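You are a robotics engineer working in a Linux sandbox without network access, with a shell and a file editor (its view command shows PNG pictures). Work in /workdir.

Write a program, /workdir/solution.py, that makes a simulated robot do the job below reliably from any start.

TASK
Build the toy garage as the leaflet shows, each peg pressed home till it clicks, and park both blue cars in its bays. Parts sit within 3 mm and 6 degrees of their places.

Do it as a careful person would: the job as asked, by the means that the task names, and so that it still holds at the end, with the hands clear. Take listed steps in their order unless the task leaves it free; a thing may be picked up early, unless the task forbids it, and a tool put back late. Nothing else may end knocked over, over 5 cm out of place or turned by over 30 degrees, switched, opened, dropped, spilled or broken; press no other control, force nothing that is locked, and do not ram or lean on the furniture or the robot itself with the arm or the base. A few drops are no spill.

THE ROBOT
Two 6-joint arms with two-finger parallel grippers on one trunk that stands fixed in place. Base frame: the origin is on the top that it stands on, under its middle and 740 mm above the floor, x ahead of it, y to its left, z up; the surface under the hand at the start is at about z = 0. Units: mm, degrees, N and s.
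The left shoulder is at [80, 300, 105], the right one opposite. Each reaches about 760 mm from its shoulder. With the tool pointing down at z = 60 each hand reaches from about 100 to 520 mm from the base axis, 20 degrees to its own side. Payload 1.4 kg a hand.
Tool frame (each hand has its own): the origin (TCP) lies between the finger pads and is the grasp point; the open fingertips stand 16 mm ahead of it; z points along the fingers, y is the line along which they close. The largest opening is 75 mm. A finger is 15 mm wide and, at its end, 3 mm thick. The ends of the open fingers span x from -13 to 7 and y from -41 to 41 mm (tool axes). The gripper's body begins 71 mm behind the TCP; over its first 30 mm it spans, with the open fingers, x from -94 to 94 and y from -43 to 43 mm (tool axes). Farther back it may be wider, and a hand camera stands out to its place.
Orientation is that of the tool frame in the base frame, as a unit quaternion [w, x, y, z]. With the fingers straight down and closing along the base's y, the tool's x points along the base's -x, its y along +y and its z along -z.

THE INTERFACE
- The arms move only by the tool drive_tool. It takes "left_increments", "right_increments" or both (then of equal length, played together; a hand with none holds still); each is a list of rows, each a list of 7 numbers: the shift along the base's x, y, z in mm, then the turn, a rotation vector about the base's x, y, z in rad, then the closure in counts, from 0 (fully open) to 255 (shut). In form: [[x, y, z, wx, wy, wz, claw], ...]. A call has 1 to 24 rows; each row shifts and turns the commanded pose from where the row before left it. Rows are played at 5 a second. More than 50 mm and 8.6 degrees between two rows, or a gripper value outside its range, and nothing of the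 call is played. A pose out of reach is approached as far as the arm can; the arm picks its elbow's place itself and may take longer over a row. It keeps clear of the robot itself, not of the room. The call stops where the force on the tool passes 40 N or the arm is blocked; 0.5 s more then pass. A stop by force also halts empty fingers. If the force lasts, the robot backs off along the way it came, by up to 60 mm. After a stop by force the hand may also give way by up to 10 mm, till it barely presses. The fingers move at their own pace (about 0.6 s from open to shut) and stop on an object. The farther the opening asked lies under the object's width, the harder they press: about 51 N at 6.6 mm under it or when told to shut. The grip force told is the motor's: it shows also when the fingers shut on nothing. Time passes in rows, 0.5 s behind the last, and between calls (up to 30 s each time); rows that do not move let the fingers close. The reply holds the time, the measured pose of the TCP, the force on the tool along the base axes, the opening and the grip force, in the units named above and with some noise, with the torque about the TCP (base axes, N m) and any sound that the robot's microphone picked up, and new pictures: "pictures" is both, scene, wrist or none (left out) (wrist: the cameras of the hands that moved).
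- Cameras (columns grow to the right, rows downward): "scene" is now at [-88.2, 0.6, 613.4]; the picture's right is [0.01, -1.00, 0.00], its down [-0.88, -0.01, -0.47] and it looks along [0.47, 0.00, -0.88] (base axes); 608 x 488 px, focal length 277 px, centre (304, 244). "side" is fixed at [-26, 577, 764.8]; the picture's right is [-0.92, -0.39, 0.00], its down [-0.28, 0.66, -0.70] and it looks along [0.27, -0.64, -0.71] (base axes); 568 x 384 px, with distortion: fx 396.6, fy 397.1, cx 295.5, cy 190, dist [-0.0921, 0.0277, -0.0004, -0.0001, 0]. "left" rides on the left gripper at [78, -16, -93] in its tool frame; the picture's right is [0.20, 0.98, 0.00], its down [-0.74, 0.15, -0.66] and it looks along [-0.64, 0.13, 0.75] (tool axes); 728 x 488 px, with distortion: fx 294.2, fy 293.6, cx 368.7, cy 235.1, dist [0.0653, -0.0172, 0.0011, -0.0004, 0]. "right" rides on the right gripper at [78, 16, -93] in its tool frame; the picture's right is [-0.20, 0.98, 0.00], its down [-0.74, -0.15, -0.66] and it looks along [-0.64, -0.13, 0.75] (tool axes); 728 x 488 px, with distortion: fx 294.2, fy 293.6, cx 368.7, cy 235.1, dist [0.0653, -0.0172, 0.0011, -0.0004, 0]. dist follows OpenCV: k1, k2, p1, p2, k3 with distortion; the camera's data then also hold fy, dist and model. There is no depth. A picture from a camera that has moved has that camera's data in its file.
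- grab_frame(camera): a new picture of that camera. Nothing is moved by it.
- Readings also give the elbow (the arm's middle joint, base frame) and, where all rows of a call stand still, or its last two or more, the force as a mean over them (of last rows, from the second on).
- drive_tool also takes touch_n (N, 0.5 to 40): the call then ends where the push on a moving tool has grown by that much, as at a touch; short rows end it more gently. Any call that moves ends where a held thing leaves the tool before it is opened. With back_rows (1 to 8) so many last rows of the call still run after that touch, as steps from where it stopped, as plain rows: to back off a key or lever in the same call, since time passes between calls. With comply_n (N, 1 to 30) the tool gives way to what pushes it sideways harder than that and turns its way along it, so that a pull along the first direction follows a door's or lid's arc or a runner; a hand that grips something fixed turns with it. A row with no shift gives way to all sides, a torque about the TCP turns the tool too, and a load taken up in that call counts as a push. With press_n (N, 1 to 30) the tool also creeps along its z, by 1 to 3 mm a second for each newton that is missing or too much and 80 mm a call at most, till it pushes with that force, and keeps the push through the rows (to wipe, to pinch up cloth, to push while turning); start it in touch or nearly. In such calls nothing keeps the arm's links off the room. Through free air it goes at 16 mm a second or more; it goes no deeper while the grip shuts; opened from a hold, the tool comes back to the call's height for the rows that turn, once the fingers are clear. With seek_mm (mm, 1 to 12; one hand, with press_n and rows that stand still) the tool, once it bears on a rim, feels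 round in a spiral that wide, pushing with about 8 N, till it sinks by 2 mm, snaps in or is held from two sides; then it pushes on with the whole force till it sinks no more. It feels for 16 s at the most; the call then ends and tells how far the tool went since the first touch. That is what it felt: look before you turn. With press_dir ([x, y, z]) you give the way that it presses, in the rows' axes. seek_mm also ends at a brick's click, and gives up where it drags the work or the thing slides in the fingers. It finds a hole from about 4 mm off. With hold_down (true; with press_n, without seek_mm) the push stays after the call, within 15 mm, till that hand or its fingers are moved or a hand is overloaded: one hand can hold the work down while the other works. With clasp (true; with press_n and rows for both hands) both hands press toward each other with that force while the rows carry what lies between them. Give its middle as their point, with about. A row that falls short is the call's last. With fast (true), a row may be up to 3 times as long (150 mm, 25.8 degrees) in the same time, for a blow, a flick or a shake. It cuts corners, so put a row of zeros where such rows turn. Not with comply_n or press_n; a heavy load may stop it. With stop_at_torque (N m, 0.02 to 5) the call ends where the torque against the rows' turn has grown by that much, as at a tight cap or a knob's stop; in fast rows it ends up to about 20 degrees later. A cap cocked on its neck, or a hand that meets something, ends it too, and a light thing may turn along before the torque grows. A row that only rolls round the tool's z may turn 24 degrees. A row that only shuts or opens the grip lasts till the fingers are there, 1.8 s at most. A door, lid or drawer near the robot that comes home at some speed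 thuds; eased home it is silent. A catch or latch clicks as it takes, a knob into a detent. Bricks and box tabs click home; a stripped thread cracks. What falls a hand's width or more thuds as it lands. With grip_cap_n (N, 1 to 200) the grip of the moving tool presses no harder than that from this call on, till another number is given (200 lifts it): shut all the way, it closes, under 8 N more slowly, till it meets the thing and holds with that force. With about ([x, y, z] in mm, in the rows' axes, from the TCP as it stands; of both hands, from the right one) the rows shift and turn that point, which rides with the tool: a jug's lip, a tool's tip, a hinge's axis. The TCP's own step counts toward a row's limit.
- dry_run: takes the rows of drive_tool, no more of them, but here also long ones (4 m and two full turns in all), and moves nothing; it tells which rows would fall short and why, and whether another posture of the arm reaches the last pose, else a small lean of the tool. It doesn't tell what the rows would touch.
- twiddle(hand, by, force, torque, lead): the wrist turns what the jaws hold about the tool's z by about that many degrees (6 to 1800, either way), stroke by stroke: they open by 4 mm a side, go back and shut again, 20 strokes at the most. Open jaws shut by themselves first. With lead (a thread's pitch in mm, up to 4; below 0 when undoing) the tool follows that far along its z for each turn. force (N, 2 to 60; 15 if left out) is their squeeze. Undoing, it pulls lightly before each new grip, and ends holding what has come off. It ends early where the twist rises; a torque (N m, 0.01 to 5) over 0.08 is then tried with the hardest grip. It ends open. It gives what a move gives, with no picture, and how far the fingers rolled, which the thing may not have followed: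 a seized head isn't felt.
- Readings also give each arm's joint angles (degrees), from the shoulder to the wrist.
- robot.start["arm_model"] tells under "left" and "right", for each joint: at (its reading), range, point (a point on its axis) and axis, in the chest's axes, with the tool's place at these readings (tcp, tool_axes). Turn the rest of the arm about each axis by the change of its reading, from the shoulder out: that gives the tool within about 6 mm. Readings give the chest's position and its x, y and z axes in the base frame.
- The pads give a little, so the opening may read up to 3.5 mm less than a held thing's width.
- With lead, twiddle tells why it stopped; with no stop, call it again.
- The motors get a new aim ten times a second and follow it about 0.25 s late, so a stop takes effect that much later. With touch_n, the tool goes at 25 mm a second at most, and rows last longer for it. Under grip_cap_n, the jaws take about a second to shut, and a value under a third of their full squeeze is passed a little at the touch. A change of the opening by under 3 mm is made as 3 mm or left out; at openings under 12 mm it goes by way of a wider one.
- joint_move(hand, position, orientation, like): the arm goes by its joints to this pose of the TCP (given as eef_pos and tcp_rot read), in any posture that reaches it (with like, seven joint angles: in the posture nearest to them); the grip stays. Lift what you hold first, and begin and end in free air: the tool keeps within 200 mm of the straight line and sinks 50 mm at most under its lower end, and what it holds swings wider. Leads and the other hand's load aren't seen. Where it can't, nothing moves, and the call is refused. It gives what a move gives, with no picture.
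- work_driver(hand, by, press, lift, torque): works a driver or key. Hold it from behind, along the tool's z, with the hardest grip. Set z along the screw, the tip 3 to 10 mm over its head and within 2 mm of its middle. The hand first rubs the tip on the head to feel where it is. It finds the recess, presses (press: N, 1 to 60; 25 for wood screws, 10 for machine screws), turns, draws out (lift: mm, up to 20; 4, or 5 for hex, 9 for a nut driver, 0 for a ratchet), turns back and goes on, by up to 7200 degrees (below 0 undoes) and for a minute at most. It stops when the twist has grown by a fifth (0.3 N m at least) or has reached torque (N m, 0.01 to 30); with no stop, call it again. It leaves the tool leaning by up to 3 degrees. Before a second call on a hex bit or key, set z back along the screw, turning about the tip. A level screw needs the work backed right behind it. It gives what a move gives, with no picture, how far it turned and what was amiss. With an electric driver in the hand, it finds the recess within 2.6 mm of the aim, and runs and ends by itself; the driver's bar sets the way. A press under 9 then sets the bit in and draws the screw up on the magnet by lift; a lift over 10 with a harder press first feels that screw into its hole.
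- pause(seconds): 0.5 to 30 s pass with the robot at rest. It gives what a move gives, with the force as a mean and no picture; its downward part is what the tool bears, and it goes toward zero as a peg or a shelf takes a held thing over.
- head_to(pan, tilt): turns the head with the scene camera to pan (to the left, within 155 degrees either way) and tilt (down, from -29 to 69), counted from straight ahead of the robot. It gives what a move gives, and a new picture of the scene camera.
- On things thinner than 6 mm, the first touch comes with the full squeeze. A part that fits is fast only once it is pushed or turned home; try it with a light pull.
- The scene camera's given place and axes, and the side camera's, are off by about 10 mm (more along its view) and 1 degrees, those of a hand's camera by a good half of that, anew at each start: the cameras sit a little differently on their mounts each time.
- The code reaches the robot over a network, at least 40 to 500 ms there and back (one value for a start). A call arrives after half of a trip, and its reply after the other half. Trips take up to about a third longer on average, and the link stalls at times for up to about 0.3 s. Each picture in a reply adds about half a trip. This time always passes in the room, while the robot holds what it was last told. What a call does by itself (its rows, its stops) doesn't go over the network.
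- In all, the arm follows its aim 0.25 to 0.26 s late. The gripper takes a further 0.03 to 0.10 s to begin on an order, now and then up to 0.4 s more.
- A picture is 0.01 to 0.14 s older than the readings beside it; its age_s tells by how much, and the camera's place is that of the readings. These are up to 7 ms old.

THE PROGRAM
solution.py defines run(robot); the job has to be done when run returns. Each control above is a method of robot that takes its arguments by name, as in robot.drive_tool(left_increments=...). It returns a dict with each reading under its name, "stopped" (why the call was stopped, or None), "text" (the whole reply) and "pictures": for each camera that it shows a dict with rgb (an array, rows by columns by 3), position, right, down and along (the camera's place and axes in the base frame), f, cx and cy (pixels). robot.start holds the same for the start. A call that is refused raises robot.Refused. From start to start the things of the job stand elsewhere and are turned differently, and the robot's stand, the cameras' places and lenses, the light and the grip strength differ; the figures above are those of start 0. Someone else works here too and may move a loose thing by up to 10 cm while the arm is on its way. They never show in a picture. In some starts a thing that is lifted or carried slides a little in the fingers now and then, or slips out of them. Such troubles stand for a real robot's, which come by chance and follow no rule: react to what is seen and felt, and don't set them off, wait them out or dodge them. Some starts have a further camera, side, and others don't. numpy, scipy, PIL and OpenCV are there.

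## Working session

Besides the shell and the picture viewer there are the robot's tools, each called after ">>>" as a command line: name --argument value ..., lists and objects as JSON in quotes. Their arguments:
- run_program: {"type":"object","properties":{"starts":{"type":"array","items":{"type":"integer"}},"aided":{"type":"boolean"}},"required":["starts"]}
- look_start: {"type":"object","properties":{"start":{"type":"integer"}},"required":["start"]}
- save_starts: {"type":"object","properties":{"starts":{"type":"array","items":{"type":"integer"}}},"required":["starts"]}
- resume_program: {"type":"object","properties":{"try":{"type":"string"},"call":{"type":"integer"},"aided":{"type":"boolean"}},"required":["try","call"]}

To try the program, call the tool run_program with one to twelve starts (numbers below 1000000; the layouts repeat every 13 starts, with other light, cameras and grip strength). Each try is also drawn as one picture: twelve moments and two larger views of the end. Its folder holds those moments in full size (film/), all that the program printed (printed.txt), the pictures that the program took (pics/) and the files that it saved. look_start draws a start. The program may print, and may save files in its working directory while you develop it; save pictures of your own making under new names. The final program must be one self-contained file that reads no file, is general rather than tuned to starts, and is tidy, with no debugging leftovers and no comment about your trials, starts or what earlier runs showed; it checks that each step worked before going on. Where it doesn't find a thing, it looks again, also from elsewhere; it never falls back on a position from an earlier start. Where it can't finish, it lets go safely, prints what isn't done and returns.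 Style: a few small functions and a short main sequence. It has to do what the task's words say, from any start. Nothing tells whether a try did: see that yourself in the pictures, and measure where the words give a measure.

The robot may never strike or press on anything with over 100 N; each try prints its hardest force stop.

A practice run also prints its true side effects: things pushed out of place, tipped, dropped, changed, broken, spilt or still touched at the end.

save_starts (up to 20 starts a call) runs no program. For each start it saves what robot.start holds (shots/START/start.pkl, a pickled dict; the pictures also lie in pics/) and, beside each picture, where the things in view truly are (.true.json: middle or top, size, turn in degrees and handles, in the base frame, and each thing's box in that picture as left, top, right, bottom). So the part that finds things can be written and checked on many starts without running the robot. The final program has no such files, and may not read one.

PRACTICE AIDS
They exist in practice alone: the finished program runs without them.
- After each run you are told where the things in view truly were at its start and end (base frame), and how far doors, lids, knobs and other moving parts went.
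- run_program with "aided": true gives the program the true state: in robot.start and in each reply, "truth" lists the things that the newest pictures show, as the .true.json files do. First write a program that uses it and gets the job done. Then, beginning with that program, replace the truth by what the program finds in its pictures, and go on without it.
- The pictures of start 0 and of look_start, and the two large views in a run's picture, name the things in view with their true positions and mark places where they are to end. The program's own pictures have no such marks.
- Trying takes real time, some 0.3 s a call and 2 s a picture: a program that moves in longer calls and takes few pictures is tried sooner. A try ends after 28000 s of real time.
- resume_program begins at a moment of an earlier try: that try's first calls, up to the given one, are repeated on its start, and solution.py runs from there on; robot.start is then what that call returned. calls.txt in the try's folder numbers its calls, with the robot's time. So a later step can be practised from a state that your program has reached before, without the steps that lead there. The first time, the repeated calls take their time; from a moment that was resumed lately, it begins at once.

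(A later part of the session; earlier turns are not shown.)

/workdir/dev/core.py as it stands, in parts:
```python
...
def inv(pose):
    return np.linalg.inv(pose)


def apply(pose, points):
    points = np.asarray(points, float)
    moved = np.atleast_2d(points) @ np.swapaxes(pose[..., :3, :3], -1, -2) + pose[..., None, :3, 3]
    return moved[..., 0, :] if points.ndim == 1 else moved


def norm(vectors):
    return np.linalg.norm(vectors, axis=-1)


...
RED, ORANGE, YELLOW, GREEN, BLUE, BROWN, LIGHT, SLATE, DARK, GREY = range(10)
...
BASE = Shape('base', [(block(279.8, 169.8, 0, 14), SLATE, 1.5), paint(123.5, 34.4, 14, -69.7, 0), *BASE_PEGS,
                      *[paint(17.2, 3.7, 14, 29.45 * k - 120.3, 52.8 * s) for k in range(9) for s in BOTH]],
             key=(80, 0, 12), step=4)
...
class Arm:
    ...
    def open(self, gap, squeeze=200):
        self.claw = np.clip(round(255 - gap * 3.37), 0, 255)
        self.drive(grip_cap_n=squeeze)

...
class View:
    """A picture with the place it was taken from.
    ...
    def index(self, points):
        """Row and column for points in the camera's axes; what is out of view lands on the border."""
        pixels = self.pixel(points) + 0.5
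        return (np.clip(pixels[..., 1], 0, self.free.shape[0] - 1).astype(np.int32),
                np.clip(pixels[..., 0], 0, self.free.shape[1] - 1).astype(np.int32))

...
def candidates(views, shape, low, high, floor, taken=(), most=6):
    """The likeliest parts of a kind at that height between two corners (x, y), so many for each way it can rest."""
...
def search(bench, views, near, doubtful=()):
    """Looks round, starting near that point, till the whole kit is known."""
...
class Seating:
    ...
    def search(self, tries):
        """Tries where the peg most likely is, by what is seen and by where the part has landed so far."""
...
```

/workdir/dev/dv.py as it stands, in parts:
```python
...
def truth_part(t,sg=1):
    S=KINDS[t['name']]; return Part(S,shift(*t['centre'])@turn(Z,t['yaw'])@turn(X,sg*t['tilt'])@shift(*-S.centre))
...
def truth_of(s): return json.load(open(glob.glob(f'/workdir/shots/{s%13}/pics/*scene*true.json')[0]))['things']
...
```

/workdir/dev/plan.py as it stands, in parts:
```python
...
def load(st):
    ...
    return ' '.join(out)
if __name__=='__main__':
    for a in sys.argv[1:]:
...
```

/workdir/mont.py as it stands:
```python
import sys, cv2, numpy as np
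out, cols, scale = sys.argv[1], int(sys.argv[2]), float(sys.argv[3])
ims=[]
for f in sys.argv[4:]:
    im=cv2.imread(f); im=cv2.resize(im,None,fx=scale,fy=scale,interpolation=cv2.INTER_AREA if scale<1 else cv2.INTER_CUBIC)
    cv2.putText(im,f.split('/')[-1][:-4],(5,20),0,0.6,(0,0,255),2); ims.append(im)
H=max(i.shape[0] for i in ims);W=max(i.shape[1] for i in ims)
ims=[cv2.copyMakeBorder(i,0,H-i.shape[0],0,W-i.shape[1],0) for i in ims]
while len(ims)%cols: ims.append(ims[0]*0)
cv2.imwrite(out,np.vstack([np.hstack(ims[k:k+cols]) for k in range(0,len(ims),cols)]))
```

```bash
cd /workdir; cat src/e_find.py
```

```text
# ---------------------------------------------------------------- finding parts

def overlap(view, shape, poses, count, margin):
    """For poses in the camera's axes: how well the outline borders on its colours, and how much of it is in view."""
    rot, place = poses[:, :3, :3], poses[:, None, :3, 3]
    middle = apply(poses, shape.centre)
    sight = -(middle[:, None] @ rot)[:, 0]
    k = shape.outlines[(sight @ SIGHTS.T).argmax(1), :count]
    across = np.cross(shape.along[k], unit(sight)[:, None])
    across /= np.copysign(np.maximum(norm(across), 0.2), (across * shape.outward[k]).sum(-1))[..., None]
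    points, across = (v @ np.swapaxes(rot, 1, 2) for v in (shape.points[k], across))
    margin = np.maximum(margin, 1.6 * middle[:, Z:] / view.focal[0])
    inner = view.index(points + place - across * np.minimum(margin, shape.depth[k])[..., None])
    outer = view.index(points + place + across * margin[..., None])
    fit = view.colours[(shape.colour[k], *inner)] / 255 * (1 - view.colours[(shape.colour[k], *outer)] / 400)
    weight = (view.free[inner] > middle[:, Z:]) * (200 / np.maximum(norm(middle), 200)[:, None]) ** 2 / count
    return np.array([(fit * weight).sum(1), weight.sum(1)])


def match(views, shape, poses, count, margin):
    """How well the shape fits the views in each of these poses (0 to 1)."""
    sums, keys = np.zeros((2, len(poses))), apply(poses, shape.key)
    for view in views:
        k = np.flatnonzero(view.covers(keys) if count < 50 else np.ones(len(poses)))
        for some in np.array_split(k, len(k) * count // 60000 + 1) if len(k) else ():
            sums[:, some] += overlap(view, shape, inv(view.pose) @ poses[some], count, margin)
    return sums[0] / (sums[1] + 0.02)


def coverage(views, part):
    """How well the part's main colour fills its silhouette without spilling over it (0 to 1)."""
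    both, either = 0, 1
    for view in views:
        pose, inside = view.sees(part), np.zeros(view.free.shape, np.uint8)
        for corners in part.shape.tinted:
            pixels = np.clip(view.pixel(apply(pose, corners)), -3000, 3000)
            cv2.fillConvexPoly(inside, cv2.convexHull(np.int32(pixels.round())), 1)
        depth = apply(pose, part.shape.centre)[Z]
        near = cv2.distanceTransform(1 - inside, cv2.DIST_L2, 3) * depth < 0.3 * part.shape.radius * view.focal[0]
        near &= view.free > depth
        tint, inside = view.colours[part.shape.tint][near] / 255, inside[near]
        both, either = both + tint @ inside, either + np.maximum(tint, inside).sum()
    return both / either


def copies(views):
    return [copy.copy(view) for view in views]


def facing(views, part, most=4):
    """The views that show the part best."""
    points = apply(part.pose, part.shape.points[:40])
    merits = [view.shows(points).mean() / norm(view.pose[:3, 3] - part.centre) ** 2 for view in views]
    return [views[k] for k in np.argsort(merits)[::-1][:most] if merits[k] > 0.1 * max(merits)]


def climb(score, spread, margins, count=120):
    """The twist of about that spread with the best score(twists as poses, margin), by ever narrower sampling."""
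    rng, mean, scatter = np.random.default_rng(0), np.zeros(6), np.diag(np.square(spread))
    for margin in margins:
        tries = rng.multivariate_normal(mean, scatter, count)
        tries[0] = mean
        best = tries[np.argsort(-score(twist(tries), margin))[:count // 8]]
        mean, scatter = best.mean(0), 0.25 * scatter + 0.75 * np.cov(best.T)
    return mean


def align(view, parts, spread):
    """Corrects a view's pose roughly, by the parts that it shows. Returns how well they fit then."""
    pivot = shift(*np.mean([part.centre for part in parts], 0))

    def score(moves, margin):
        fit, seen = sum(overlap(view, p.shape, inv(pivot @ moves @ inv(pivot) @ view.pose) @ p.pose, 160 // len(parts),
                                margin) * p.shape.radius for p in parts)
        return fit / (seen + 3)

    move = twist(climb(score, spread, np.geomspace(max(spread[X], 2), 1.5, 14), 320))
    fit = score(move[None], 1.5)[0]
    slack = inv(view.arm.frames(view.q)[-1]) @ pivot @ move @ inv(pivot) @ view.tool
    view.place(np.r_[slack[:3, 3], rotvec(slack)])
    return fit


def snap(views, part, spread, margin, effort=1):
    """A copy of the part, moved roughly onto its colours in the views, with how well it fits there."""
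    views, pivot = facing(views, part), shift(*part.centre)
    local = inv(pivot) @ part.pose
    move = climb(lambda moves, width: match(views, part.shape, pivot @ moves @ local, 80, width),
                 spread, np.geomspace(margin, 1.2, 7 * effort), 56 * effort ** 2)
    pose = pivot @ twist(move) @ local
    return match(views, part.shape, pose[None], 160, 1.2)[0], Part(part.shape, pose)


def guesses(views, part, spread):
    """A few unlike places near a part's present one, where it fits its colours best."""
    pivot, frame = shift(*apply(part.place, part.shape.centre)), part.pose @ inv(part.place)
    moves = np.random.default_rng(0).normal(size=(2500, 6)) * 2 * spread * (spread >= 3)
    places = pivot @ twist(moves) @ inv(pivot) @ part.place
    for count, margin in ((50, 2), (160, 1.2)):
        places = places[np.argsort(-match(views, part.shape, frame @ places, count, margin))[:300]]
    for _ in range(3):
        if len(places):
            yield places[0]
            places = places[distance_between(part.shape, places[0], places) > 5]


def refit(views, part, place, doubts, others, reaches):
    """A copy of the part, fitted from that place on, with how much of its edges is found and how much was sought."""
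    trial = copy.copy(part)
    trial.place = place
    adjust(copies(views), {trial: doubts}, others, reaches, slack=FIXED)
    return trial, *sum(Sighting(view, trial, others, 2).closeness for view in views)


CAR_INSIDE = np.array([p for p in np.mgrid[-30:31:4, -10:11:5, 7:24:4].reshape(3, -1).T if CAR.solids.distance(p) < -1])
CAR_FLIPS = [EYE, *shift([0, 10]) @ turn(Z, 180), shift(0, 0, 21) @ turn(X, 180), shift(0, 0, 21) @ turn(Y, 180)]


def livery(views, car):
    """How well a car's roof, windows and body show where they should (0 to 1)."""
    agreeing, seen = 0, 10
    for view in views:
        pose = view.sees(car)
        points, colours = apply(pose, CAR_INSIDE), CAR.tints[CAR.solids.entries(CAR_INSIDE, inv(pose)[:3, 3]).argmin(1)]
        shown = view.free[view.index(points)] > abs(points[:, Z])
        agreeing, seen = agreeing + view.colours[(colours, *view.index(points))] / 255 @ shown, seen + shown.sum()
    return agreeing / seen


def mistaken(views, car, others):
    """Whether a car clearly fits better back to front or on its roof, which leave its outline nearly as it is."""
    fits = [refit(views, car, car.place @ flip, np.repeat([2.5, 1], 3), others, (5, 3, 2)) for flip in CAR_FLIPS]
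    merits = [found / max(sought, 25) + livery(views, trial) for trial, found, sought in fits]
    dbg('      flips', np.round(merits, 2))  #dbg
    return max(merits) > merits[0] + 0.12


def track(views, part, doubts, spread, others):
    """Fits a part where it was, or nearby if it clearly fits better there. Returns how well it fits (0 to 1)."""
    others, fits = [other for other in others if other is not part], []
    for place, reaches in [(part.place, (3, 2, 2)), (part.place, (8, 5, 3, 2)),
                           *[(place, (6, 4, 2, 2)) for place in guesses(views, part, spread)]]:
        trial, found, sought = refit(views, part, place, spread if fits else doubts, others, reaches)
        fits.append((found / max(sought, 25) - 0.07 * bool(fits), found / sought if sought > 12 else 1, trial.place))
    dbg('      track', part.shape.name, np.round([f[0] for f in fits], 2), six(max(fits, key=lambda fit: fit[0])[2] @ inv(part.place)))  #dbg
    _, fit, part.place = max(fits, key=first)
    return 0 if part.shape is CAR and mistaken(views, part, others) else fit


def votes(views, colour, points):
    """How many views show that colour at each of the points, and how many show it at all."""
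    tinted, seen = np.zeros(len(points)), np.full(len(points), 0.1)
    for view in views:
        shown = view.covers(points)
        tinted += view.colours[colour][view.index(apply(inv(view.pose), points))] / 255 * shown
        seen += shown
    return tinted, seen


def candidates(views, shape, low, high, floor, taken=(), most=6):
    """The likeliest parts of a kind at that height between two corners (x, y), so many for each way it can rest."""
    step, found = max(2.5, shape.radius / 14), []
    cells = np.mgrid[low[X]:high[X]:step, low[Y]:high[Y]:step, floor:floor + 1].reshape(3, -1).T
    for rest in shape.rests:
        keys = cells + apply(rest, shape.key)
        tinted, seen = votes(views, shape.tint, keys)
        k = np.flatnonzero(tinted / seen > 0.5)
        for part in taken:
            k = k[part.shape.solids.distance(apply(inv(part.pose), keys[k])) > 2]
        k = k[np.argsort(-(tinted / (seen + 1))[k])[:2500]]
        upright = abs(rest[Z, Z]) > 0.999
        yaws = np.arange(0, 360 / (len(shape.turns) if upright else 1), np.clip(350 / shape.radius, 4, 12))
        poses = (shift(*cells[k].T)[:, None] @ turn(Z, yaws) @ rest).reshape(-1, 4, 4)
        for count, kept in ((10, 3000), (40, 500)):
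            poses = poses[np.argsort(-match(views, shape, poses, count, step))[:kept]] if len(poses) else poses
        for _ in range(most):
            if len(poses):
                found.append(snap(views, Part(shape, poses[0]), [step, step, step * 0.7, 0, 0, 5], step))
                poses = poses[distance_between(shape, poses[0], poses) > 3 * step + 2]
    return sorted(found, key=first, reverse=True)


def leaning(views, found):
    """Other poses for parts that were found lying flat: after a fall they may lean on an edge."""
    others = []
    for count, scale in ((None, 1), (4, 0.5)):
        for score, part in sorted(found + others, key=first, reverse=True)[:count]:
            if score > 0.15:
                reach = scale * part.shape.radius / 8
                others.append(snap(views, part, np.r_[[reach] * 3, scale * np.array([15, 15, 10])], 1.15 * reach, 2))
    return others


def right_way_round(views, part):
    """Turns a plate that looks nearly alike both ways so that its pegs and paint lie where the views show them."""
    def agreement(pose):
        total, spots = 0, apply(pose, part.shape.middles)
        for view in views:
            shades = view.colours[(slice(None), *view.index(apply(inv(view.pose), spots)))] / 255
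            shades[GREY] = 1 - shades[part.shape.tint]
            total += ((shades[part.shape.tints, range(len(spots))] - 0.5) * view.shows(spots) * part.shape.stakes).sum()
        return total

    part.place = max(part.place, part.place @ turn(Z, 180), key=agreement)


def distance_between(shape, pose, others):
    """How far a corner of the part moves at most from the pose to the others, as far as one can tell."""
    return np.min([norm(apply(others, shape.box) - apply(pose @ same, shape.box)).max(-1) for same in shape.turns], 0)
```

```bash
cd /workdir; python mont.py tmp/m.png 2 1 runs/038_start119/pics/000_scene.png runs/038_start119/pics/003_scene.png runs/038_start119/pics/000_left.png runs/038_start119/pics/000_side.png; sed -n 1,110p src/d_view.py
```

```text
# ---------------------------------------------------------------- pictures

# The outline of a finger as the hand's camera sees it: up its outer front edge, down its inner back edge.
FINGER = np.array([(6.7, 23.3, -50), (6.8, 17.3, -36), (6.75, 10.2, -19), (6.7, 7.6, -12.8), (6.5, 6.9, -8.4),
                   (6.5, 5.4, 0), (6.7, 2.75, 13.8), (6.2, 2.05, 15.5), (5.8, 0, 14.8), (-4.4, 0, 14.7),
                   (-16.7, 0, 1.25), (-24.8, 0.55, -7.8), (-40.9, 1.65, -25.7), (-55.3, 2.65, -41.6)])


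def band(value, a, b, c, d):
    return np.clip(np.minimum((value - a) / (b - a), (d - value) / (d - c)), 0, 1)


def colour_maps(rgb):
    """How well each pixel goes with each of the kit's colours (0 to 255), whatever the light."""
    some = rgb[::4, ::4].reshape(-1, 3).astype(np.float32)
    pale = some[(some.min(1) > 0.7 * some.max(1)) & (some.max(1) > 120)]
    white = np.percentile(pale, 70, axis=0) if len(pale) > 300 else np.full(3, 200)
    smooth = cv2.GaussianBlur(rgb, (0, 0), 0.8).astype(np.float32) / white.astype(np.float32)
    hue, strength, value = cv2.split(cv2.cvtColor(smooth, cv2.COLOR_RGB2HSV))
    hue = np.where(hue > 320, hue - 360, hue)
    lit = band(value, 0.12, 0.22, 8, 9)
    maps = [band(hue, -30, -15, 11, 18) * band(strength, 0.3, 0.5, 2, 3) * lit,
            band(hue, 11, 17, 44, 52) * band(np.maximum(strength, 1.35 * strength * value), 0.52, 0.62, 8, 9) * lit,
            band(hue, 33, 39, 62, 75) * band(strength, 0.42, 0.56, 2, 3) * lit,
            band(hue, 105, 122, 147, 158) * band(strength, 0.2, 0.35, 2, 3) * lit,
            band(hue, 185, 198, 235, 255) * band(strength, 0.28, 0.45, 2, 3) * lit,
            band(hue, 12, 20, 42, 50) * band(strength, 0.17, 0.27, 0.62, 0.72) * lit,
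            band(value, 0.5, 0.78, 8, 9) * band(strength, -2, -1, 0.22, 0.33),
            band(value, 0.25, 0.38, 0.68, 0.88) * band(strength, -2, -1, 0.22, 0.32),
            band(value, -2, -1, 0.35, 0.6) * band(strength * value, -2, -1, 0.12, 0.2), 0 * hue]
    return np.stack([(255 * m).astype(np.uint8) for m in maps])


class View:
    """A picture with the place it was taken from.

    slack: the twist by which the tool was off its reckoned pose; free: how far each pixel sees past the robot.
    """

    def __init__(self, picture, arm=None, balls=None):
        self.rgb, self.arm = picture['rgb'], arm
        self.focal = np.array([picture['f'], picture.get('fy', picture['f'])], np.float32)
        self.middle = np.array([picture['cx'], picture['cy']], np.float32)
        self.distortion = np.array(picture.get('dist', np.zeros(5)), np.float32)
        self.colours = colour_maps(self.rgb)
        self.free = np.pad(np.full(np.subtract(self.rgb.shape[:2], 10), 2000, np.uint16), 5)
        if arm:
            self.q, self.gap, self.balls = arm.lagging, arm.gap, balls
            self.place()
            self.mask_robot()
        else:
            self.pose = shift(*picture['position'])
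            self.pose[:3, :3] = np.c_[picture['right'], picture['down'], picture['along']]

    def place(self, slack=(0, 0, 0, 0, 0, 0)):
        self.slack, self.tool = slack, self.arm.frames(self.q)[-1] @ twist(slack)
        self.pose = self.tool @ self.arm.camera

    def pixel(self, points):
        """Where points given in the camera's axes show."""
        depth = np.maximum(points[..., Z], 1)
        x, y = points[..., X] / depth, points[..., Y] / depth
        k1, k2, p1, p2, _ = self.distortion
        r = np.minimum(x * x + y * y, 3)
        gain = 1 + r * (k1 + r * k2) + 2 * (p1 * y + p2 * x)
        return np.stack([x * gain + p2 * r, y * gain + p1 * r], -1) * self.focal + self.middle

    def index(self, points):
        """Row and column for points in the camera's axes; what is out of view lands on the border."""
        pixels = self.pixel(points) + 0.5
        return (np.clip(pixels[..., 1], 0, self.free.shape[0] - 1).astype(np.int32),
                np.clip(pixels[..., 0], 0, self.free.shape[1] - 1).astype(np.int32))

    def shows(self, points):
        points = apply(inv(self.pose), points)
        return self.free[self.index(points)] > abs(points[..., Z])

    def covers(self, points):
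        """Whether points on the table are shown from steeply enough to tell what is there."""
        return self.shows(points) & (norm(points - self.pose[:3, 3]) < 1.75 * self.pose[Z, 3])

    def blank(self, points, value=0):
        """Marks the convex outline of points on the hand in the map of the free area."""
        pixels = self.pixel(apply(inv(self.arm.camera), points))
        outline = cv2.convexHull(np.clip(pixels, -3000, 3000).round().astype(np.int32))
        cv2.fillConvexPoly(self.free, outline, value)
        cv2.polylines(self.free, [outline], True, value, 5)

    def mask_robot(self):
        camera, middles = self.arm.camera, apply(inv(self.pose), self.balls[:, :3])
        self.free[:] = 2000
        for k in np.argsort(-middles[:, Z]):
            if middles[k, Z] > max(self.balls[k, 3] + 10, 0.5 * norm(middles[k])):
                radius = (self.balls[k, 3] + 2.5) * self.focal[0] * norm(middles[k]) / middles[k, Z] ** 2
                cv2.circle(self.free, np.int32(self.pixel(middles[k])), int(radius), int(middles[k, Z]), -1)
        root = np.array([(6.7, 3, -70), (6.7, 25, -70), (-65, 3, -55)])
        for side in (self.arm.side, -self.arm.side):
            for points in (FINGER[3:12], np.r_[FINGER[:4], FINGER[11:], [(6.7, 0.5, -8)], root]):
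                self.blank((points + [0, self.gap / 2, 0]) * [1, side, 1], 1)
            rows, columns = np.nonzero(self.free == 1)
            rays = (np.c_[columns, rows] - self.middle) / self.focal
            rays = np.c_[rays / (1 + self.distortion[0] * norm(rays)[:, None] ** 2), np.ones(len(rays))] @ camera[:3, :3].T
            to_front = (camera[X, 3] - 8) / np.maximum(-rays[:, X], 0.2)
            to_pad = (self.gap / 2 + 1.5 - side * camera[Y, 3]) / np.maximum(side * rays[:, Y], 0.01)
            pad_shows = side * camera[Y, 3] < self.gap / 2 - 3
            self.free[rows, columns] = np.clip(np.maximum(to_front, to_pad * pad_shows), 2, 160)
        self.blank(block(100, 190, -75, -58, -42))
        cv2.rectangle(self.free, (0, 0), np.subtract(self.free.shape[::-1], 1), 0, 9)

    def sees(self, part):
```

View /workdir/tmp/m.png

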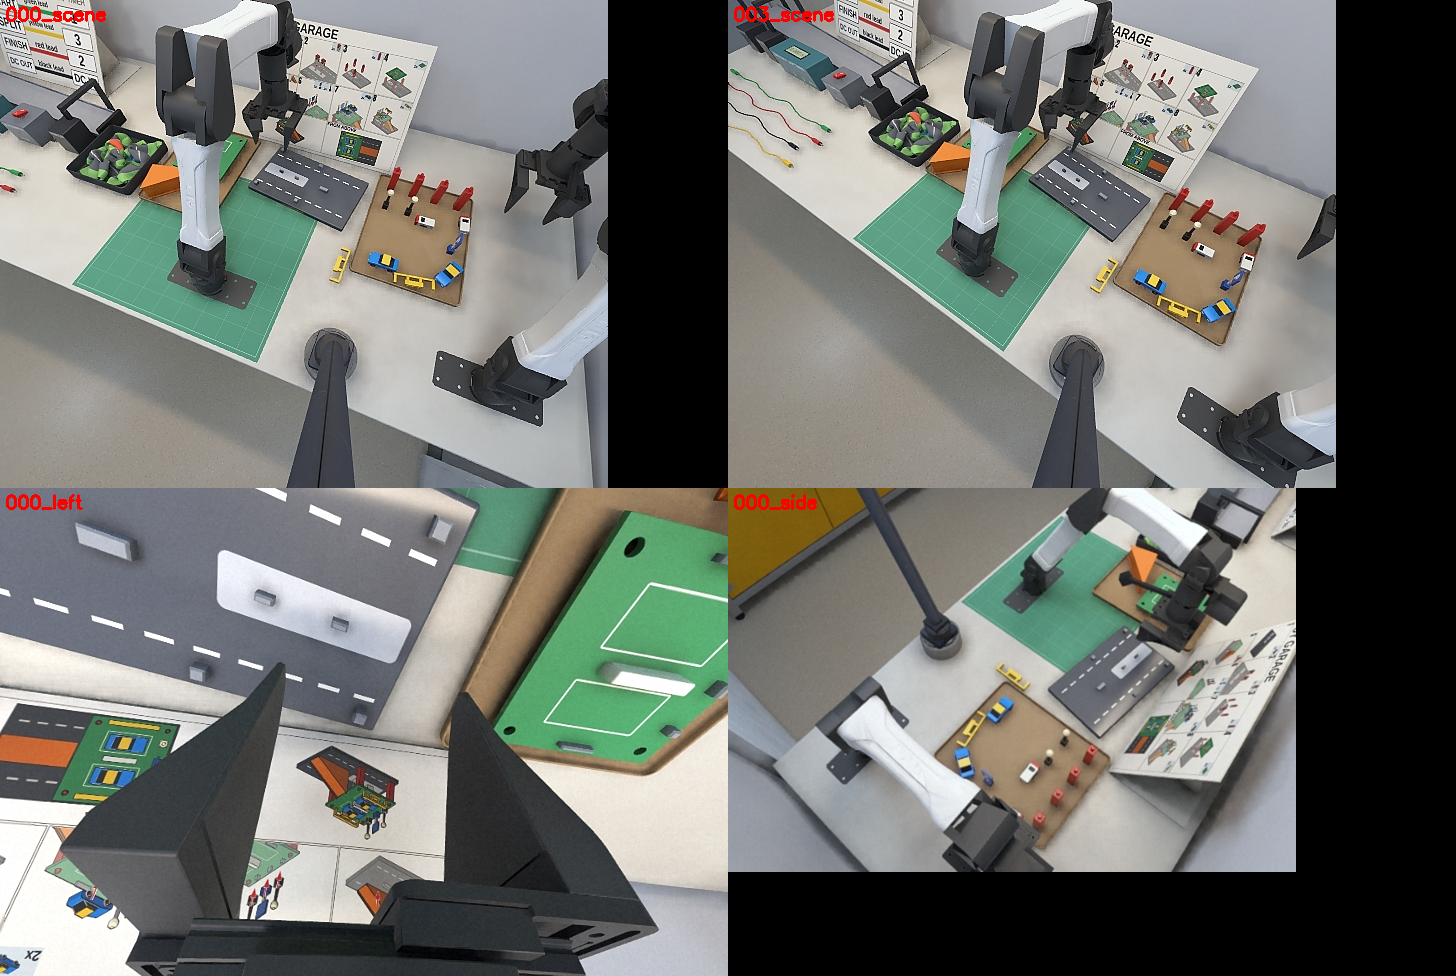

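```bash
cd /workdir; cat dev/dv.py | head -60; ls shots | wc -l; ls shots | tr '\n' ' '; sed -n 1,75p src/b_parts.py
```

```text
import os; os.environ['OMP_NUM_THREADS']='1'; os.environ['OPENBLAS_NUM_THREADS']='1'
import pickle, time, json, sys
from core import *
import core
cv2.setNumThreads(1)
np.set_printoptions(precision=2, suppress=True, linewidth=190)
def save(f,im): cv2.imwrite(f if '/' in f else '/workdir/tmp/'+f,np.ascontiguousarray(im[:,:,::-1]))
def grid(ims,c):
    H=max(i.shape[0] for i in ims);W=max(i.shape[1] for i in ims)
    ims=[cv2.copyMakeBorder(i,0,H-i.shape[0]+2,0,W-i.shape[1]+2,0) for i in ims]
    while len(ims)%c: ims.append(ims[0]*0)
    return np.vstack([np.hstack(ims[k:k+c]) for k in range(0,len(ims),c)])
def draw(v,parts,k=1,mask=True):
    im=v.rgb.copy()
    if mask: m=v.free<110; im[m]=im[m]//2+np.array([40,0,40],np.uint8)
    im=cv2.resize(im,None,fx=k,fy=k,interpolation=cv2.INTER_CUBIC)
    for p in parts:
        pts,al,col,out=visible_edges(v,p,parts)
        for u,o in zip(v.pixel(pts),out): cv2.circle(im,tuple(np.round((u+.5)*k-.5).astype(int)),int(k>1.5),(0,255,255) if o==1 else (255,0,255) if o>.2 else (255,255,0),-1)
    return im
class Fake:
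    def __init__(s,r): s.start=r
KINDS={'garage base':BASE,'parking deck':DECK,'mini coupe':CAR,'fuel pump':PUMP,'pillar':PILLAR,'garage ramp':RAMP,'lamp post':LAMP,'parking sign':SIGN,'railing':RAIL}
def truth_part(t,sg=1):
    S=KINDS[t['name']]; return Part(S,shift(*t['centre'])@turn(Z,t['yaw'])@turn(X,sg*t['tilt'])@shift(*-S.centre))
def six(M): return np.r_[M[:3,3],rotvec(M)]
class Spy:
    """Wraps the robot; logs each call."""
    def __init__(s,robot,keep=True):
        s.r=robot; s.start=robot.start; s.Refused=robot.Refused; s.log=[('start',{},robot.start)]; s.keep=keep; s.n=0; s.truth=robot.start.get('truth'); s.last=robot.start
    def __getattr__(s,name):
        f=getattr(s.r,name)
        def g(**k):
            r=f(**k); s.n+=1
            if name=='dry_run': s.log.append((name,{},dict(text=r['text'],pictures={}))); return r
            s.last=r
            if r.get('truth'): s.truth=r['truth']
            s.log.append((name,k,r if s.keep else dict(r,pictures={c:dict(p,rgb=None) for c,p in r['pictures'].items()}))); return r
        return g
class Replay:
    def __init__(s,log): s.log=log; s.k=0; s.start=log[0][2]
    def __getattr__(s,name):
        def g(**k):
            s.k+=1; assert s.log[s.k][0]==name,(s.k,name,s.log[s.k][0]); return s.log[s.k][2]
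        return g
import glob
def truth_of(s): return json.load(open(glob.glob(f'/workdir/shots/{s%13}/pics/*scene*true.json')[0]))['things']
def rebuild(log):
    bench=Bench(Fake(log[0][2])); views=[]
    for name,k,r in log[1:]:
        if name=='drive_tool':
            for a in bench.arms:
                if a.name+'_increments' in k: a.take(r)
        if k.get('pictures'):
            a=bench.arms['right_increments' in k]; views.append(bench.view(a,a.picture))
        if name=='grab_frame':
            a=bench.arms[k['camera']=='right']; views.append(bench.view(a,r['pictures'][a.name]))
    return bench,views
def compare(parts,T,show=True):
    "rigidly aligned (planar) errors against truth"
13
0 1 10 11 12 2 3 4 5 6 7 8 9 # ---------------------------------------------------------------- the kit, as convex solids (origin: middle of the foot)

RED, ORANGE, YELLOW, GREEN, BLUE, BROWN, LIGHT, SLATE, DARK, GREY = range(10)
SIGHTS = unit(np.array([(np.cos(2.4 * k), np.sin(2.4 * k), np.tan(np.arcsin(k / 80))) for k in range(-79, 80)]))


def block(length, width, low, high, x=0, y=0):
    return [(x + i * length / 2, y + j * width / 2, z) for i in (-1, 1) for j in (-1, 1) for z in (low, high)]


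def lathe(profile, x=0, y=0):
    return [(x + r * np.cos(a), y + r * np.sin(a), z) for r, z in profile for a in np.arange(16) * np.pi / 8]


def prism(side, width, y=0):
    return [(x, y + j * width / 2, z) for x, z in side for j in (-1, 1)]


def peg(length, width, low, high, x, y):
    return block(length, width, low, high - 2, x, y) + block(length - 2.2, width - 2.2, low, high, x, y), GREY, 0


def paint(length, width, z, x, y, colour=LIGHT):
    return block(length, width, z, z + 0.1, x, y), colour, 0


class Solids:
    """A union of convex bodies."""

    def __init__(self, bodies):
        planes = [np.unique(ConvexHull(body).equations.round(5) + 0.0, axis=0) for body in bodies]
        self.first = np.cumsum([0] + [len(p) for p in planes[:-1]])
        self.planes = np.concatenate(planes).astype(np.float32)

    def distance(self, points):
        """How far the points lie outside, or less."""
        heights = points.astype(np.float32) @ self.planes[:, :3].T + self.planes[:, 3]
        return np.maximum.reduceat(heights, self.first, axis=-1).min(-1)

    def entries(self, points, eye):
        """At what share of the way from the eye to each point each body is entered; 9 if it is not."""
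        rate = (points - eye) @ self.planes[:, :3].T
        share = -(self.planes[:, :3] @ eye + self.planes[:, 3] + 0.05) / np.where(abs(rate) < 1e-9, 1e-9, rate)
        enters = np.maximum.reduceat(np.where(rate < 0, share, -9), self.first, axis=1)
        leaves = np.minimum.reduceat(np.where(rate < 0, 9, share), self.first, axis=1)
        return np.where((enters < leaves) & (leaves > 0), enters, 9)

    def hides(self, points, eye):
        return (self.entries(points, eye) < 0.999).any(1)


def edge_samples(corners, step):
    """Points along the edges of a convex body: place, direction and the two faces' normals."""
    hull, samples, walked = ConvexHull(corners), [], step / 2
    for i, neighbours in enumerate(hull.neighbors):
        for j in neighbours[neighbours > i]:
            faces = hull.equations[[i, j], :3]
            if faces[0] @ faces[1] < 0.9999:
                a, b = hull.points[np.intersect1d(hull.simplices[i], hull.simplices[j])]
                length = norm(b - a)
                spots = [s for s in np.arange(walked % step, length, step) if length < 4 or 0.8 < s < length - 0.8]
                for s in spots or [length / 2] * int(length > 3.2 and len(corners) <= 16):
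                    samples.append([a + (b - a) * s / length, (b - a) / length, *faces])
                walked -= length
    return np.reshape(samples, (-1, 4, 3))


class Shape:
    """One kind of part.

    bodies: (corners, colour, radius of the edges); symmetry: turns about z that leave it as it is;
    rests: directions that can point down; key: a point within its first body;
    grips: (point, closing direction, width, cost); depths: (how far beyond the TCP that point may lie, cost);
    socket: where it takes its peg; step: spacing of the edge samples.
    """
```

```bash
cd /workdir; sed -n 110,273p src/d_view.py; sed -n 75,135p src/b_parts.py
```

```text
    def sees(self, part):
        """The part's pose in the camera's axes."""
        return inv(self.arm.camera) @ part.place if self.arm and part.carrier is self.arm else inv(self.pose) @ part.pose

    def profiles(self, image, pixels, normals, steps):
        spots = (pixels[:, None] + normals[:, None] * steps[:, None]).astype(np.float32)
        return cv2.remap(image, spots[..., 0], spots[..., 1], cv2.INTER_LINEAR).astype(np.float32)

    def edges(self, pixels, normals, colours, reach):
        """How far along its normal the edge lies for each sample, and how clear it is (0 to 1)."""
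        steps, sideways = np.arange(-reach - 1.5, reach + 1.6, 0.5), normals @ [[0, -1], [1, 0]]
        shades = sum(self.profiles(self.rgb, pixels + k * sideways, normals, steps) for k in (-1, 0, 1)) / 3
        slope = norm(shades[:, 3:] - shades[:, :-3])
        fading = np.zeros_like(slope)
        for colour in np.unique(colours):
            own = self.profiles(self.colours[colour], pixels[colours == colour], normals[colours == colour], steps)
            fading[colours == colour] = (own[:, :-3] - own[:, 3:]) / 255
        steps, before, here, after = steps[1:-4] + 0.75, slope[:, :-2], slope[:, 1:-1], slope[:, 2:]
        merit = np.sqrt(here) * np.clip(1 + 4 * fading[:, 1:-1], 0, 2) * np.exp(-(steps / reach) ** 2)
        merit *= (here > before) & (here >= after) & (here > 7)
        best = np.arange(len(pixels)), merit.argmax(1)
        fine = 0.25 * (before - after)[best] / np.minimum((before - 2 * here + after)[best], -1e-3)
        return steps[best[1]] + np.clip(fine, -0.5, 0.5), np.minimum(1, here[best] / 45) * (merit[best] > 0)


def visible_edges(view, part, others=()):
    """The part's edge samples that the view shows: points and directions in the camera's axes, pointing so
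    that the part lies on their left; their colours; and how far to trust them (1 on a plain outline)."""
    shape, pose = part.shape, view.sees(part)
    eye = inv(pose)[:3, 3]
    sight = unit(eye - shape.points)
    facing1, facing2 = (shape.face1 * sight).sum(1), (shape.face2 * sight).sum(1)
    fold, outline = (shape.face1 * shape.face2).sum(1), facing1 * facing2 < 0
    across = unit(np.cross(shape.along, sight))
    flip = np.sign((across * shape.outward).sum(1))[:, None]
    bulge = np.where(outline[:, None], across * flip, shape.outward)
    points = apply(pose, shape.points + shape.bevel[:, None] * (bulge - (shape.face1 + shape.face2) / (1 + fold[:, None])))
    crease = (np.minimum(facing1, facing2) > 0.15) & (fold < 0.8) & ~shape.painted
    k = np.flatnonzero((outline | crease) & ~shape.seam & (view.free[view.index(points)] > abs(points[:, Z])))
    k = k[~shape.solids.hides(shape.points[k], eye)]
    for other in others:
        local = inv(view.sees(other))
        ray = unit(apply(pose, shape.centre))
        near = norm(np.cross(apply(view.sees(other), other.shape.centre), ray)) < other.shape.radius + shape.radius
        if other is not part and near and len(k):
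            k = k[~other.shape.solids.hides(apply(local, points[k]), local[:3, 3])]
    grazing = (np.maximum(facing1, facing2) < 0.22) & (fold < 0.8)
    trust = np.where(outline, np.where(grazing, 0.1, 1), 0.4)
    return points[k], (shape.along * flip)[k] @ pose[:3, :3].T, np.where(outline, shape.colour, GREY)[k], trust[k]


class Sighting:
    """The edges found in one view near where a part's edges are expected."""

    def __init__(self, view, part, others, reach):
        self.view, self.part, self.count, self.closeness = view, part, 0, np.zeros(2)
        points, along, colours, trust = visible_edges(view, part, others)
        if len(points) >= 8:
            pixels = view.pixel(points)
            self.normals = unit(view.pixel(points + 0.1 * along) - pixels) @ [[0, 1], [-1, 0]]
            offsets, clear = view.edges(pixels, self.normals, colours, reach)
            self.points, self.found = apply(inv(view.sees(part)), points), pixels + self.normals * offsets[:, None]
            self.weights = clear * trust * min(1, 60 / len(points)) / 0.3 ** 2
            stakes = np.where(colours == GREY, 0.5, 1) * norm(np.cross(along, unit(points)))
            self.closeness = np.array([stakes @ ((clear > 0) / (1 + (offsets / 1.5) ** 2)), stakes.sum()])
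            self.count, self.hits = (trust == 1).sum(), ((trust == 1) & (clear > 0) & (abs(offsets) < 1)).sum()

    def equations(self, tolerance):
        """Misses in pixels, their weights, and their change with a motion of the part about the world's origin."""
        view = self.view
        points = apply(view.sees(self.part), self.points)
        misses = ((view.pixel(points) - self.found) * self.normals).sum(1)
        slopes = np.stack([((view.pixel(points + 0.01 * e) - self.found) * self.normals).sum(1) - misses
                           for e in np.eye(3)], 1) / 0.01 @ view.pose[:3, :3].T
        weights = self.weights / (1 + (misses / tolerance) ** 2) ** 1.5
        return misses, weights, np.c_[slopes, np.cross(apply(view.pose, points), slopes)]


SLACK = np.array([0.6, 0.6, 0.6, 0.15, 0.15, 0.15])
FIXED = np.full(6, 0.05)
ARM_ERRORS = np.array([12, 12, 12, 1, 1, 0.01, 1.5, 1.5, 2, 4, 3, 4, 0.2, 0.2, 0.3, 0.15, 0.15, 0.15])


def adjust(views, doubts, others=(), reaches=(4, 2.5, 2), arms=(), slack=SLACK):
    """Fits parts, the views' slack and the errors of the given arms to the edges in the views.

    doubts gives each part's spread as a twist about its middle, in its carrier's axes.
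    Returns for each part the share of its outline that was found, and the number of samples looked for.
    """
    blocks = {**{view: slack for view in views}, **doubts, **{arm: ARM_ERRORS for arm in arms}}
    ends = np.cumsum([len(spread) for spread in blocks.values()])
    slot = {thing: np.arange(end - len(blocks[thing]), end) for thing, end in zip(blocks, ends)}
    prior = np.concatenate(list(blocks.values())).astype(float) ** -2
    state = np.concatenate([v.slack for v in views] + [np.zeros(6 * len(doubts))] + [arm.errors for arm in arms])
    before = {part: part.place for part in doubts}
    pivot = {part: shift(*apply(before[part], part.shape.centre)) for part in doubts}

    def motions(view, part):
        links = {}
        for moved in (thing for thing in (part, part.carrier) if thing in doubts):
            frame = view.tool if moved.carrier is view.arm else moved.pose @ inv(moved.place)
            links[moved] = adjoint(frame @ pivot[moved] @ shift(*state[slot[moved]][:3]))
        if part.carrier is not view.arm:
            links[view] = -adjoint(view.tool)
            if view.arm in arms:
                joints = [adjoint(f)[:, 3 + axis] for f, axis in zip(view.arm.frames(view.q), JOINT_AXES)]
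                links[view.arm] = np.c_[-adjoint(view.arm.foot), -np.array(joints).T, links[view]]
        return np.concatenate([slot[thing] for thing in links]), np.hstack(list(links.values()))

    for reach in reaches:
        sightings = [s for s in (Sighting(v, p, others, reach) for v in views for p in doubts) if s.count]
        for tolerance in (reach / 2, reach / 3, max(reach / 5, 0.5)):
            matrix, pull = np.diag(prior), prior * state
            for sighting in sightings:
                misses, weights, slopes = sighting.equations(tolerance)
                k, links = motions(sighting.view, sighting.part)
                matrix[np.ix_(k, k)] += links.T @ (slopes.T * weights @ slopes) @ links
                pull[k] += links.T @ (slopes.T * weights @ misses)
            state = state - np.linalg.solve(matrix, pull)
            for arm in arms:
                arm.errors = state[slot[arm]]
            for view in views:
                view.place(state[slot[view]])
            for part in doubts:
                part.place = pivot[part] @ twist(state[slot[part]]) @ inv(pivot[part]) @ before[part]
    tally = {part: np.sum([(s.hits, s.count) for s in sightings if s.part is part] + [(0, 0)], 0) for part in doubts}
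    return {part: (hits / max(count, 1), count) for part, (hits, count) in tally.items()}


def find_camera(arm, views):
    """Finds how the camera sits on its mount, from the outline of the open fingers."""
    along = np.concatenate([k + (np.arange(n) + 0.5) / n for k, n in enumerate([8, 8, 3, 3, 4, 5, 3, 3, 2, 4, 4, 6, 5])])
    sides = np.repeat(BOTH, len(along))[:, None]
    points, ahead = ((np.tile(np.stack([np.interp(t, range(len(FINGER)), c) for c in FINGER.T], 1), (2, 1))
                      + [0, views[0].gap / 2, 0]) * np.c_[sides ** 2, sides, sides ** 2] for t in (along, along + 0.01))
    lens, nominal, spread = views[0], arm.mount, np.array([8, 8, 8, 0.5, 0.5, 0.5])

    def project(six, what=points):
        return lens.pixel(apply(inv(nominal @ twist(six)), what))

    normals = unit(project(np.zeros(6), ahead) - project(np.zeros(6))) @ [[0, 1], [-1, 0]] * sides
    tries = np.mgrid[-14:15:2, -14:15:2, -24:25:3, :1, :1, :1].reshape(6, -1).T
    shade = np.clip(np.mean([view.rgb.max(2) for view in views], 0), 70, 130).astype(np.float32)
    spots = project(tries).astype(np.float32)
    outside, inside = (cv2.remap(shade, spots + np.float32(k * normals), None, cv2.INTER_LINEAR) for k in (4, -4))
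    six = tries[(outside - inside).mean(1).argmax()].astype(float)
    for reach in (8, 6, 4, 3, 2, 2):
        pixels = project(six)
        offsets, clear = np.hstack([view.edges(pixels, normals, np.full(len(pixels), DARK), reach) for view in views])
        slopes = np.tile(np.stack([((project(six + 0.01 * e) - pixels) * normals).sum(1) / 0.01 for e in np.eye(6)], 1),
                         (len(views), 1))
        change = np.zeros(6)
        for tolerance in (reach / 2, reach / 3, reach / 5):
            weighted = slopes.T * clear / (1 + ((slopes @ change - offsets) / tolerance) ** 2) ** 1.5
            change = np.linalg.solve(weighted @ slopes + np.diag(spread ** -2.0), weighted @ offsets - six / spread ** 2)
        six += change
    if ((abs(offsets) < 1) & (clear > 0)).mean() < 0.5:
        raise Trouble(f'the {arm.name} camera does not show its fingers')
    arm.mount = nominal @ twist(six)
    for view in views:
        view.place()
        view.mask_robot()


    """

    def __init__(self, name, bodies, key, grips=(), depths=((3, 0),), socket=(0, 0, 0), symmetry=1, rests=(), step=2.0):
        self.name, self.key, self.grips, self.depths, self.socket = name, np.array(key, float), grips, depths, socket
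        self.turns = turn(Z, np.arange(symmetry) * 360 / symmetry)
        thick = [np.ptp(corners, axis=0).min() > 0.2 for corners, _, _ in bodies]
        solid = [body for body, is_thick in zip(bodies, thick) if is_thick]
        self.solids = self.berth = Solids([corners for corners, _, _ in solid])
        self.corners = np.concatenate([corners for corners, _, _ in solid])
        low, high = self.corners.min(0), self.corners.max(0)
        self.size, self.centre, self.tint = high - low, (low + high) / 2, bodies[0][1]
        self.tinted = [np.array(corners) for corners, colour, _ in solid if colour == self.tint]
        self.radius = norm(self.corners - self.centre).max()
        self.box = np.array(block(*self.size[:2], 0, high[Z]))
        self.rests = [self.resting(down) for down in [(0, 0, -1), *rests]]
        samples = [edge_samples(b[0], step if is_thick else 2.5 * step) for b, is_thick in zip(bodies, thick)]
        body = np.repeat(np.arange(len(bodies)), [len(s) for s in samples])
        samples = np.concatenate(samples)
        keep = np.random.default_rng(0).permutation(np.flatnonzero(self.solids.distance(samples[:, 0]) > -0.2))
        self.points, self.along, self.face1, self.face2 = samples[keep].transpose(1, 0, 2)
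        self.colour, self.bevel = (np.array([b[k] for b in bodies])[body[keep]] for k in (1, 2))
        self.painted = ~np.array(thick)[body[keep]]
        self.outward = unit(self.face1 + self.face2)
        self.seam = np.zeros(len(keep), bool)
        for corners, colour, _ in solid:
            self.seam |= (self.colour == colour) & (Solids([corners]).distance(self.points + self.outward * 0.5) < 0.1)
        self.depth = np.array([min(w for w in np.ptp(b[0], axis=0) if w > 0.2) / 2 for b in bodies])[body[keep]]
        self.middles, self.tints = np.array([np.mean(b[0], 0) for b in bodies]), np.array([b[1] for b in bodies])
        self.stakes = np.array([np.ptp(b[0], axis=0)[:2].min() for b in bodies[1:]] + [0])[np.arange(len(bodies)) - 1]
        self.outlines = np.array([self.outline(sight) for sight in SIGHTS])

    def outline(self, sight):
        """The samples at which a colour ends, seen from that direction."""
        k = np.flatnonzero((self.face1 @ sight * (self.face2 @ sight) < 0) & ~self.seam & (self.colour != GREY))[:240]
        return np.resize(k[~self.solids.hides(self.points[k], self.centre + 1000 * sight)], 160)

    def resting(self, down):
        """The pose in which it rests on z = 0 with that direction down, its key point over the origin."""
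        down = unit(np.array(down, float))
        axis = unit(np.cross(down, [0, 0, -1])) if abs(down[Z]) < 1 - 1e-6 else np.array([1, 0, 0])
        pose = twist(np.r_[0, 0, 0, axis * np.degrees(np.arccos(-down[Z]))])
        key = apply(pose, self.key)
        return shift(-key[X], -key[Y], -apply(pose, self.corners)[:, Z].min()) @ pose


BOTH = (-1, 1)
ALONG, ACROSS, UPRIGHT = np.eye(3)
TIP = (11, 0.8)
WEDGE = [(-60.3, 0), (60.3, 0), (60.3, 5.7), (-60.3, 82)]
WHEEL = [(6.5 * np.cos(a), 6.5 + 6.5 * np.sin(a)) for a in np.arange(16) * np.pi / 8]
BASE_PEGS = [*[peg(10, 10, 14, 24, x, 68 * s) for x in (-122, 0) for s in BOTH],
             peg(11, 5, 14, 23, -85, 0), peg(11, 5, 14, 23, -37, 0), peg(24, 10, 14, 23, 45.4, 0)]
DECK_PEGS = [peg(5, 11, 6, 15, -62, 0), *[peg(7, 7, 6, 15, -62, 41 * s) for s in BOTH],
             *[peg(30, 3.5, 6, 14, 0, 73 * s) for s in BOTH]]

BASE = Shape('base', [(block(279.8, 169.8, 0, 14), SLATE, 1.5), paint(123.5, 34.4, 14, -69.7, 0), *BASE_PEGS,
                      *[paint(17.2, 3.7, 14, 29.45 * k - 120.3, 52.8 * s) for k in range(9) for s in BOTH]],
             key=(80, 0, 12), step=4)
DECK = Shape('deck', [(block(150.5, 164.6, 0, 6), GREEN, 1), (block(56, 10, 6, 21.7), LIGHT, 1), *DECK_PEGS,
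                      *[(lathe([(4.7, 6), (4.7, 6.1)], 61 * i, 68 * j), GREY, 0) for i in BOTH for j in BOTH],
                      *[paint(76, 1.4, 6, 0, 34 * i + 20.4 * j) for i in BOTH for j in BOTH],
```

```bash
cd /workdir; cat runs/038_start119/pics/000_scene.json; cat > dev/b1.py <<'E'
# benchmark of find_base on all first head pictures
from dv import *
import re
def pic(f):
    p=json.load(open(f[:-4]+'.json')); p['rgb']=np.ascontiguousarray(cv2.imread(f)[:,:,::-1]); return p
def scenes():
    seen={}
    for f in sorted(glob.glob('/workdir/runs/*_start*/pics/000_scene.png')):
        s=int(re.search(r'start(\d+)',f).group(1))
        if s not in seen and not os.path.exists(os.path.dirname(f)+'/../resumed'): seen[s]=f
    return seen
def true_base(s): return truth_part(next(t for t in truth_of(s) if t['name']=='garage base'))
if __name__=='__main__':
    for s,f in sorted(scenes().items()):
        v=View(pic(f)); T=true_base(s)
        found=candidates([v],BASE,(60,-480),(560,480),0)
        pts=apply(T.pose,np.array([(x,y,14) for x in range(10,120,10) for y in (-30,-15,15,30)]))
        idx=v.index(apply(inv(v.pose),pts))
        some=v.rgb[::4,::4].reshape(-1,3).astype(float); pale=some[(some.min(1)>.7*some.max(1))&(some.max(1)>120)]; white=np.percentile(pale,70,axis=0)
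        c=np.median(v.rgb[idx],0)/white
        print(s,s%13,np.round([a for a,_ in found[:2]],2),np.round(norm(found[0][1].centre-T.centre)) if found else None,'slate',np.median(v.colours[SLATE][idx]),'val %.2f str %.2f'%(c.max(),1-c.min()/c.max()),flush=True)
E
cd dev; python b1.py > ../tmp/b1.txt; wc -l ../tmp/b1.txt; sort -t'[' -k2 -n ../tmp/b1.txt | head -30; sort -k12 -n ../tmp/b1.txt | tail -3
```

```text
{"position": [-93.0, 26.2, 613.5], "right": [0.3644, -0.9313, 0.0], "down": [-0.819, -0.3204, -0.476], "along": [0.4433, 0.1734, -0.8794], "f": 290.8, "cx": 304.0, "cy": 244.0, "age_s": 0.038}102 ../tmp/b1.txt
12 12 [0.48 0.46] 5.0 slate 255.0 val 0.53 str 0.06
80 2 [0.56 0.56] 19.0 slate 255.0 val 0.56 str 0.13
119 2 [0.57 0.56] 19.0 slate 255.0 val 0.54 str 0.12
60 8 [0.6  0.59] 28.0 slate 255.0 val 0.50 str 0.13
41 2 [0.61 0.61] 20.0 slate 255.0 val 0.54 str 0.06
6 6 [0.61 0.6 ] 11.0 slate 255.0 val 0.54 str 0.14
67 2 [0.61 0.6 ] 17.0 slate 255.0 val 0.53 str 0.11
32 6 [0.62 0.62] 19.0 slate 255.0 val 0.51 str 0.09
58 6 [0.62 0.5 ] 16.0 slate 255.0 val 0.53 str 0.12
84 6 [0.62 0.53] 12.0 slate 255.0 val 0.48 str 0.14
110 6 [0.63 0.58] 10.0 slate 255.0 val 0.55 str 0.09
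15 2 [0.63 0.62] 25.0 slate 255.0 val 0.54 str 0.07
19 6 [0.63 0.62] 16.0 slate 255.0 val 0.53 str 0.08
45 6 [0.63 0.47] 9.0 slate 255.0 val 0.55 str 0.10
54 2 [0.63 0.47] 22.0 slate 255.0 val 0.52 str 0.09
63 11 [0.63 0.55] 16.0 slate 255.0 val 0.59 str 0.02
71 6 [0.63 0.49] 13.0 slate 255.0 val 0.50 str 0.11
2 2 [0.64 0.64] 27.0 slate 255.0 val 0.56 str 0.12
106 2 [0.65 0.65] 5.0 slate 255.0 val 0.52 str 0.12
28 2 [0.65 0.65] 15.0 slate 255.0 val 0.53 str 0.09
97 6 [0.65 0.65] 7.0 slate 255.0 val 0.53 str 0.10
102 11 [0.67 0.63] 13.0 slate 255.0 val 0.59 str 0.04
115 11 [0.67 0.65] 25.0 slate 255.0 val 0.60 str 0.03
38 12 [0.67 0.57] 9.0 slate 255.0 val 0.56 str 0.05
55 3 [0.67 0.54] 14.0 slate 255.0 val 0.48 str 0.10
75 10 [0.67 0.59] 11.0 slate 255.0 val 0.51 str 0.14
89 11 [0.67 0.66] 19.0 slate 255.0 val 0.60 str 0.05
92 1 [0.67 0.63] 30.0 slate 255.0 val 0.57 str 0.11
24 11 [0.68 0.52] 11.0 slate 255.0 val 0.56 str 0.05
1 1 [0.69 0.61] 18.0 slate 255.0 val 0.52 str 0.08
67 2 [0.61 0.6 ] 17.0 slate 255.0 val 0.53 str 0.11
58 6 [0.62 0.5 ] 16.0 slate 255.0 val 0.53 str 0.12
6 6 [0.61 0.6 ] 11.0 slate 255.0 val 0.54 str 0.14
```

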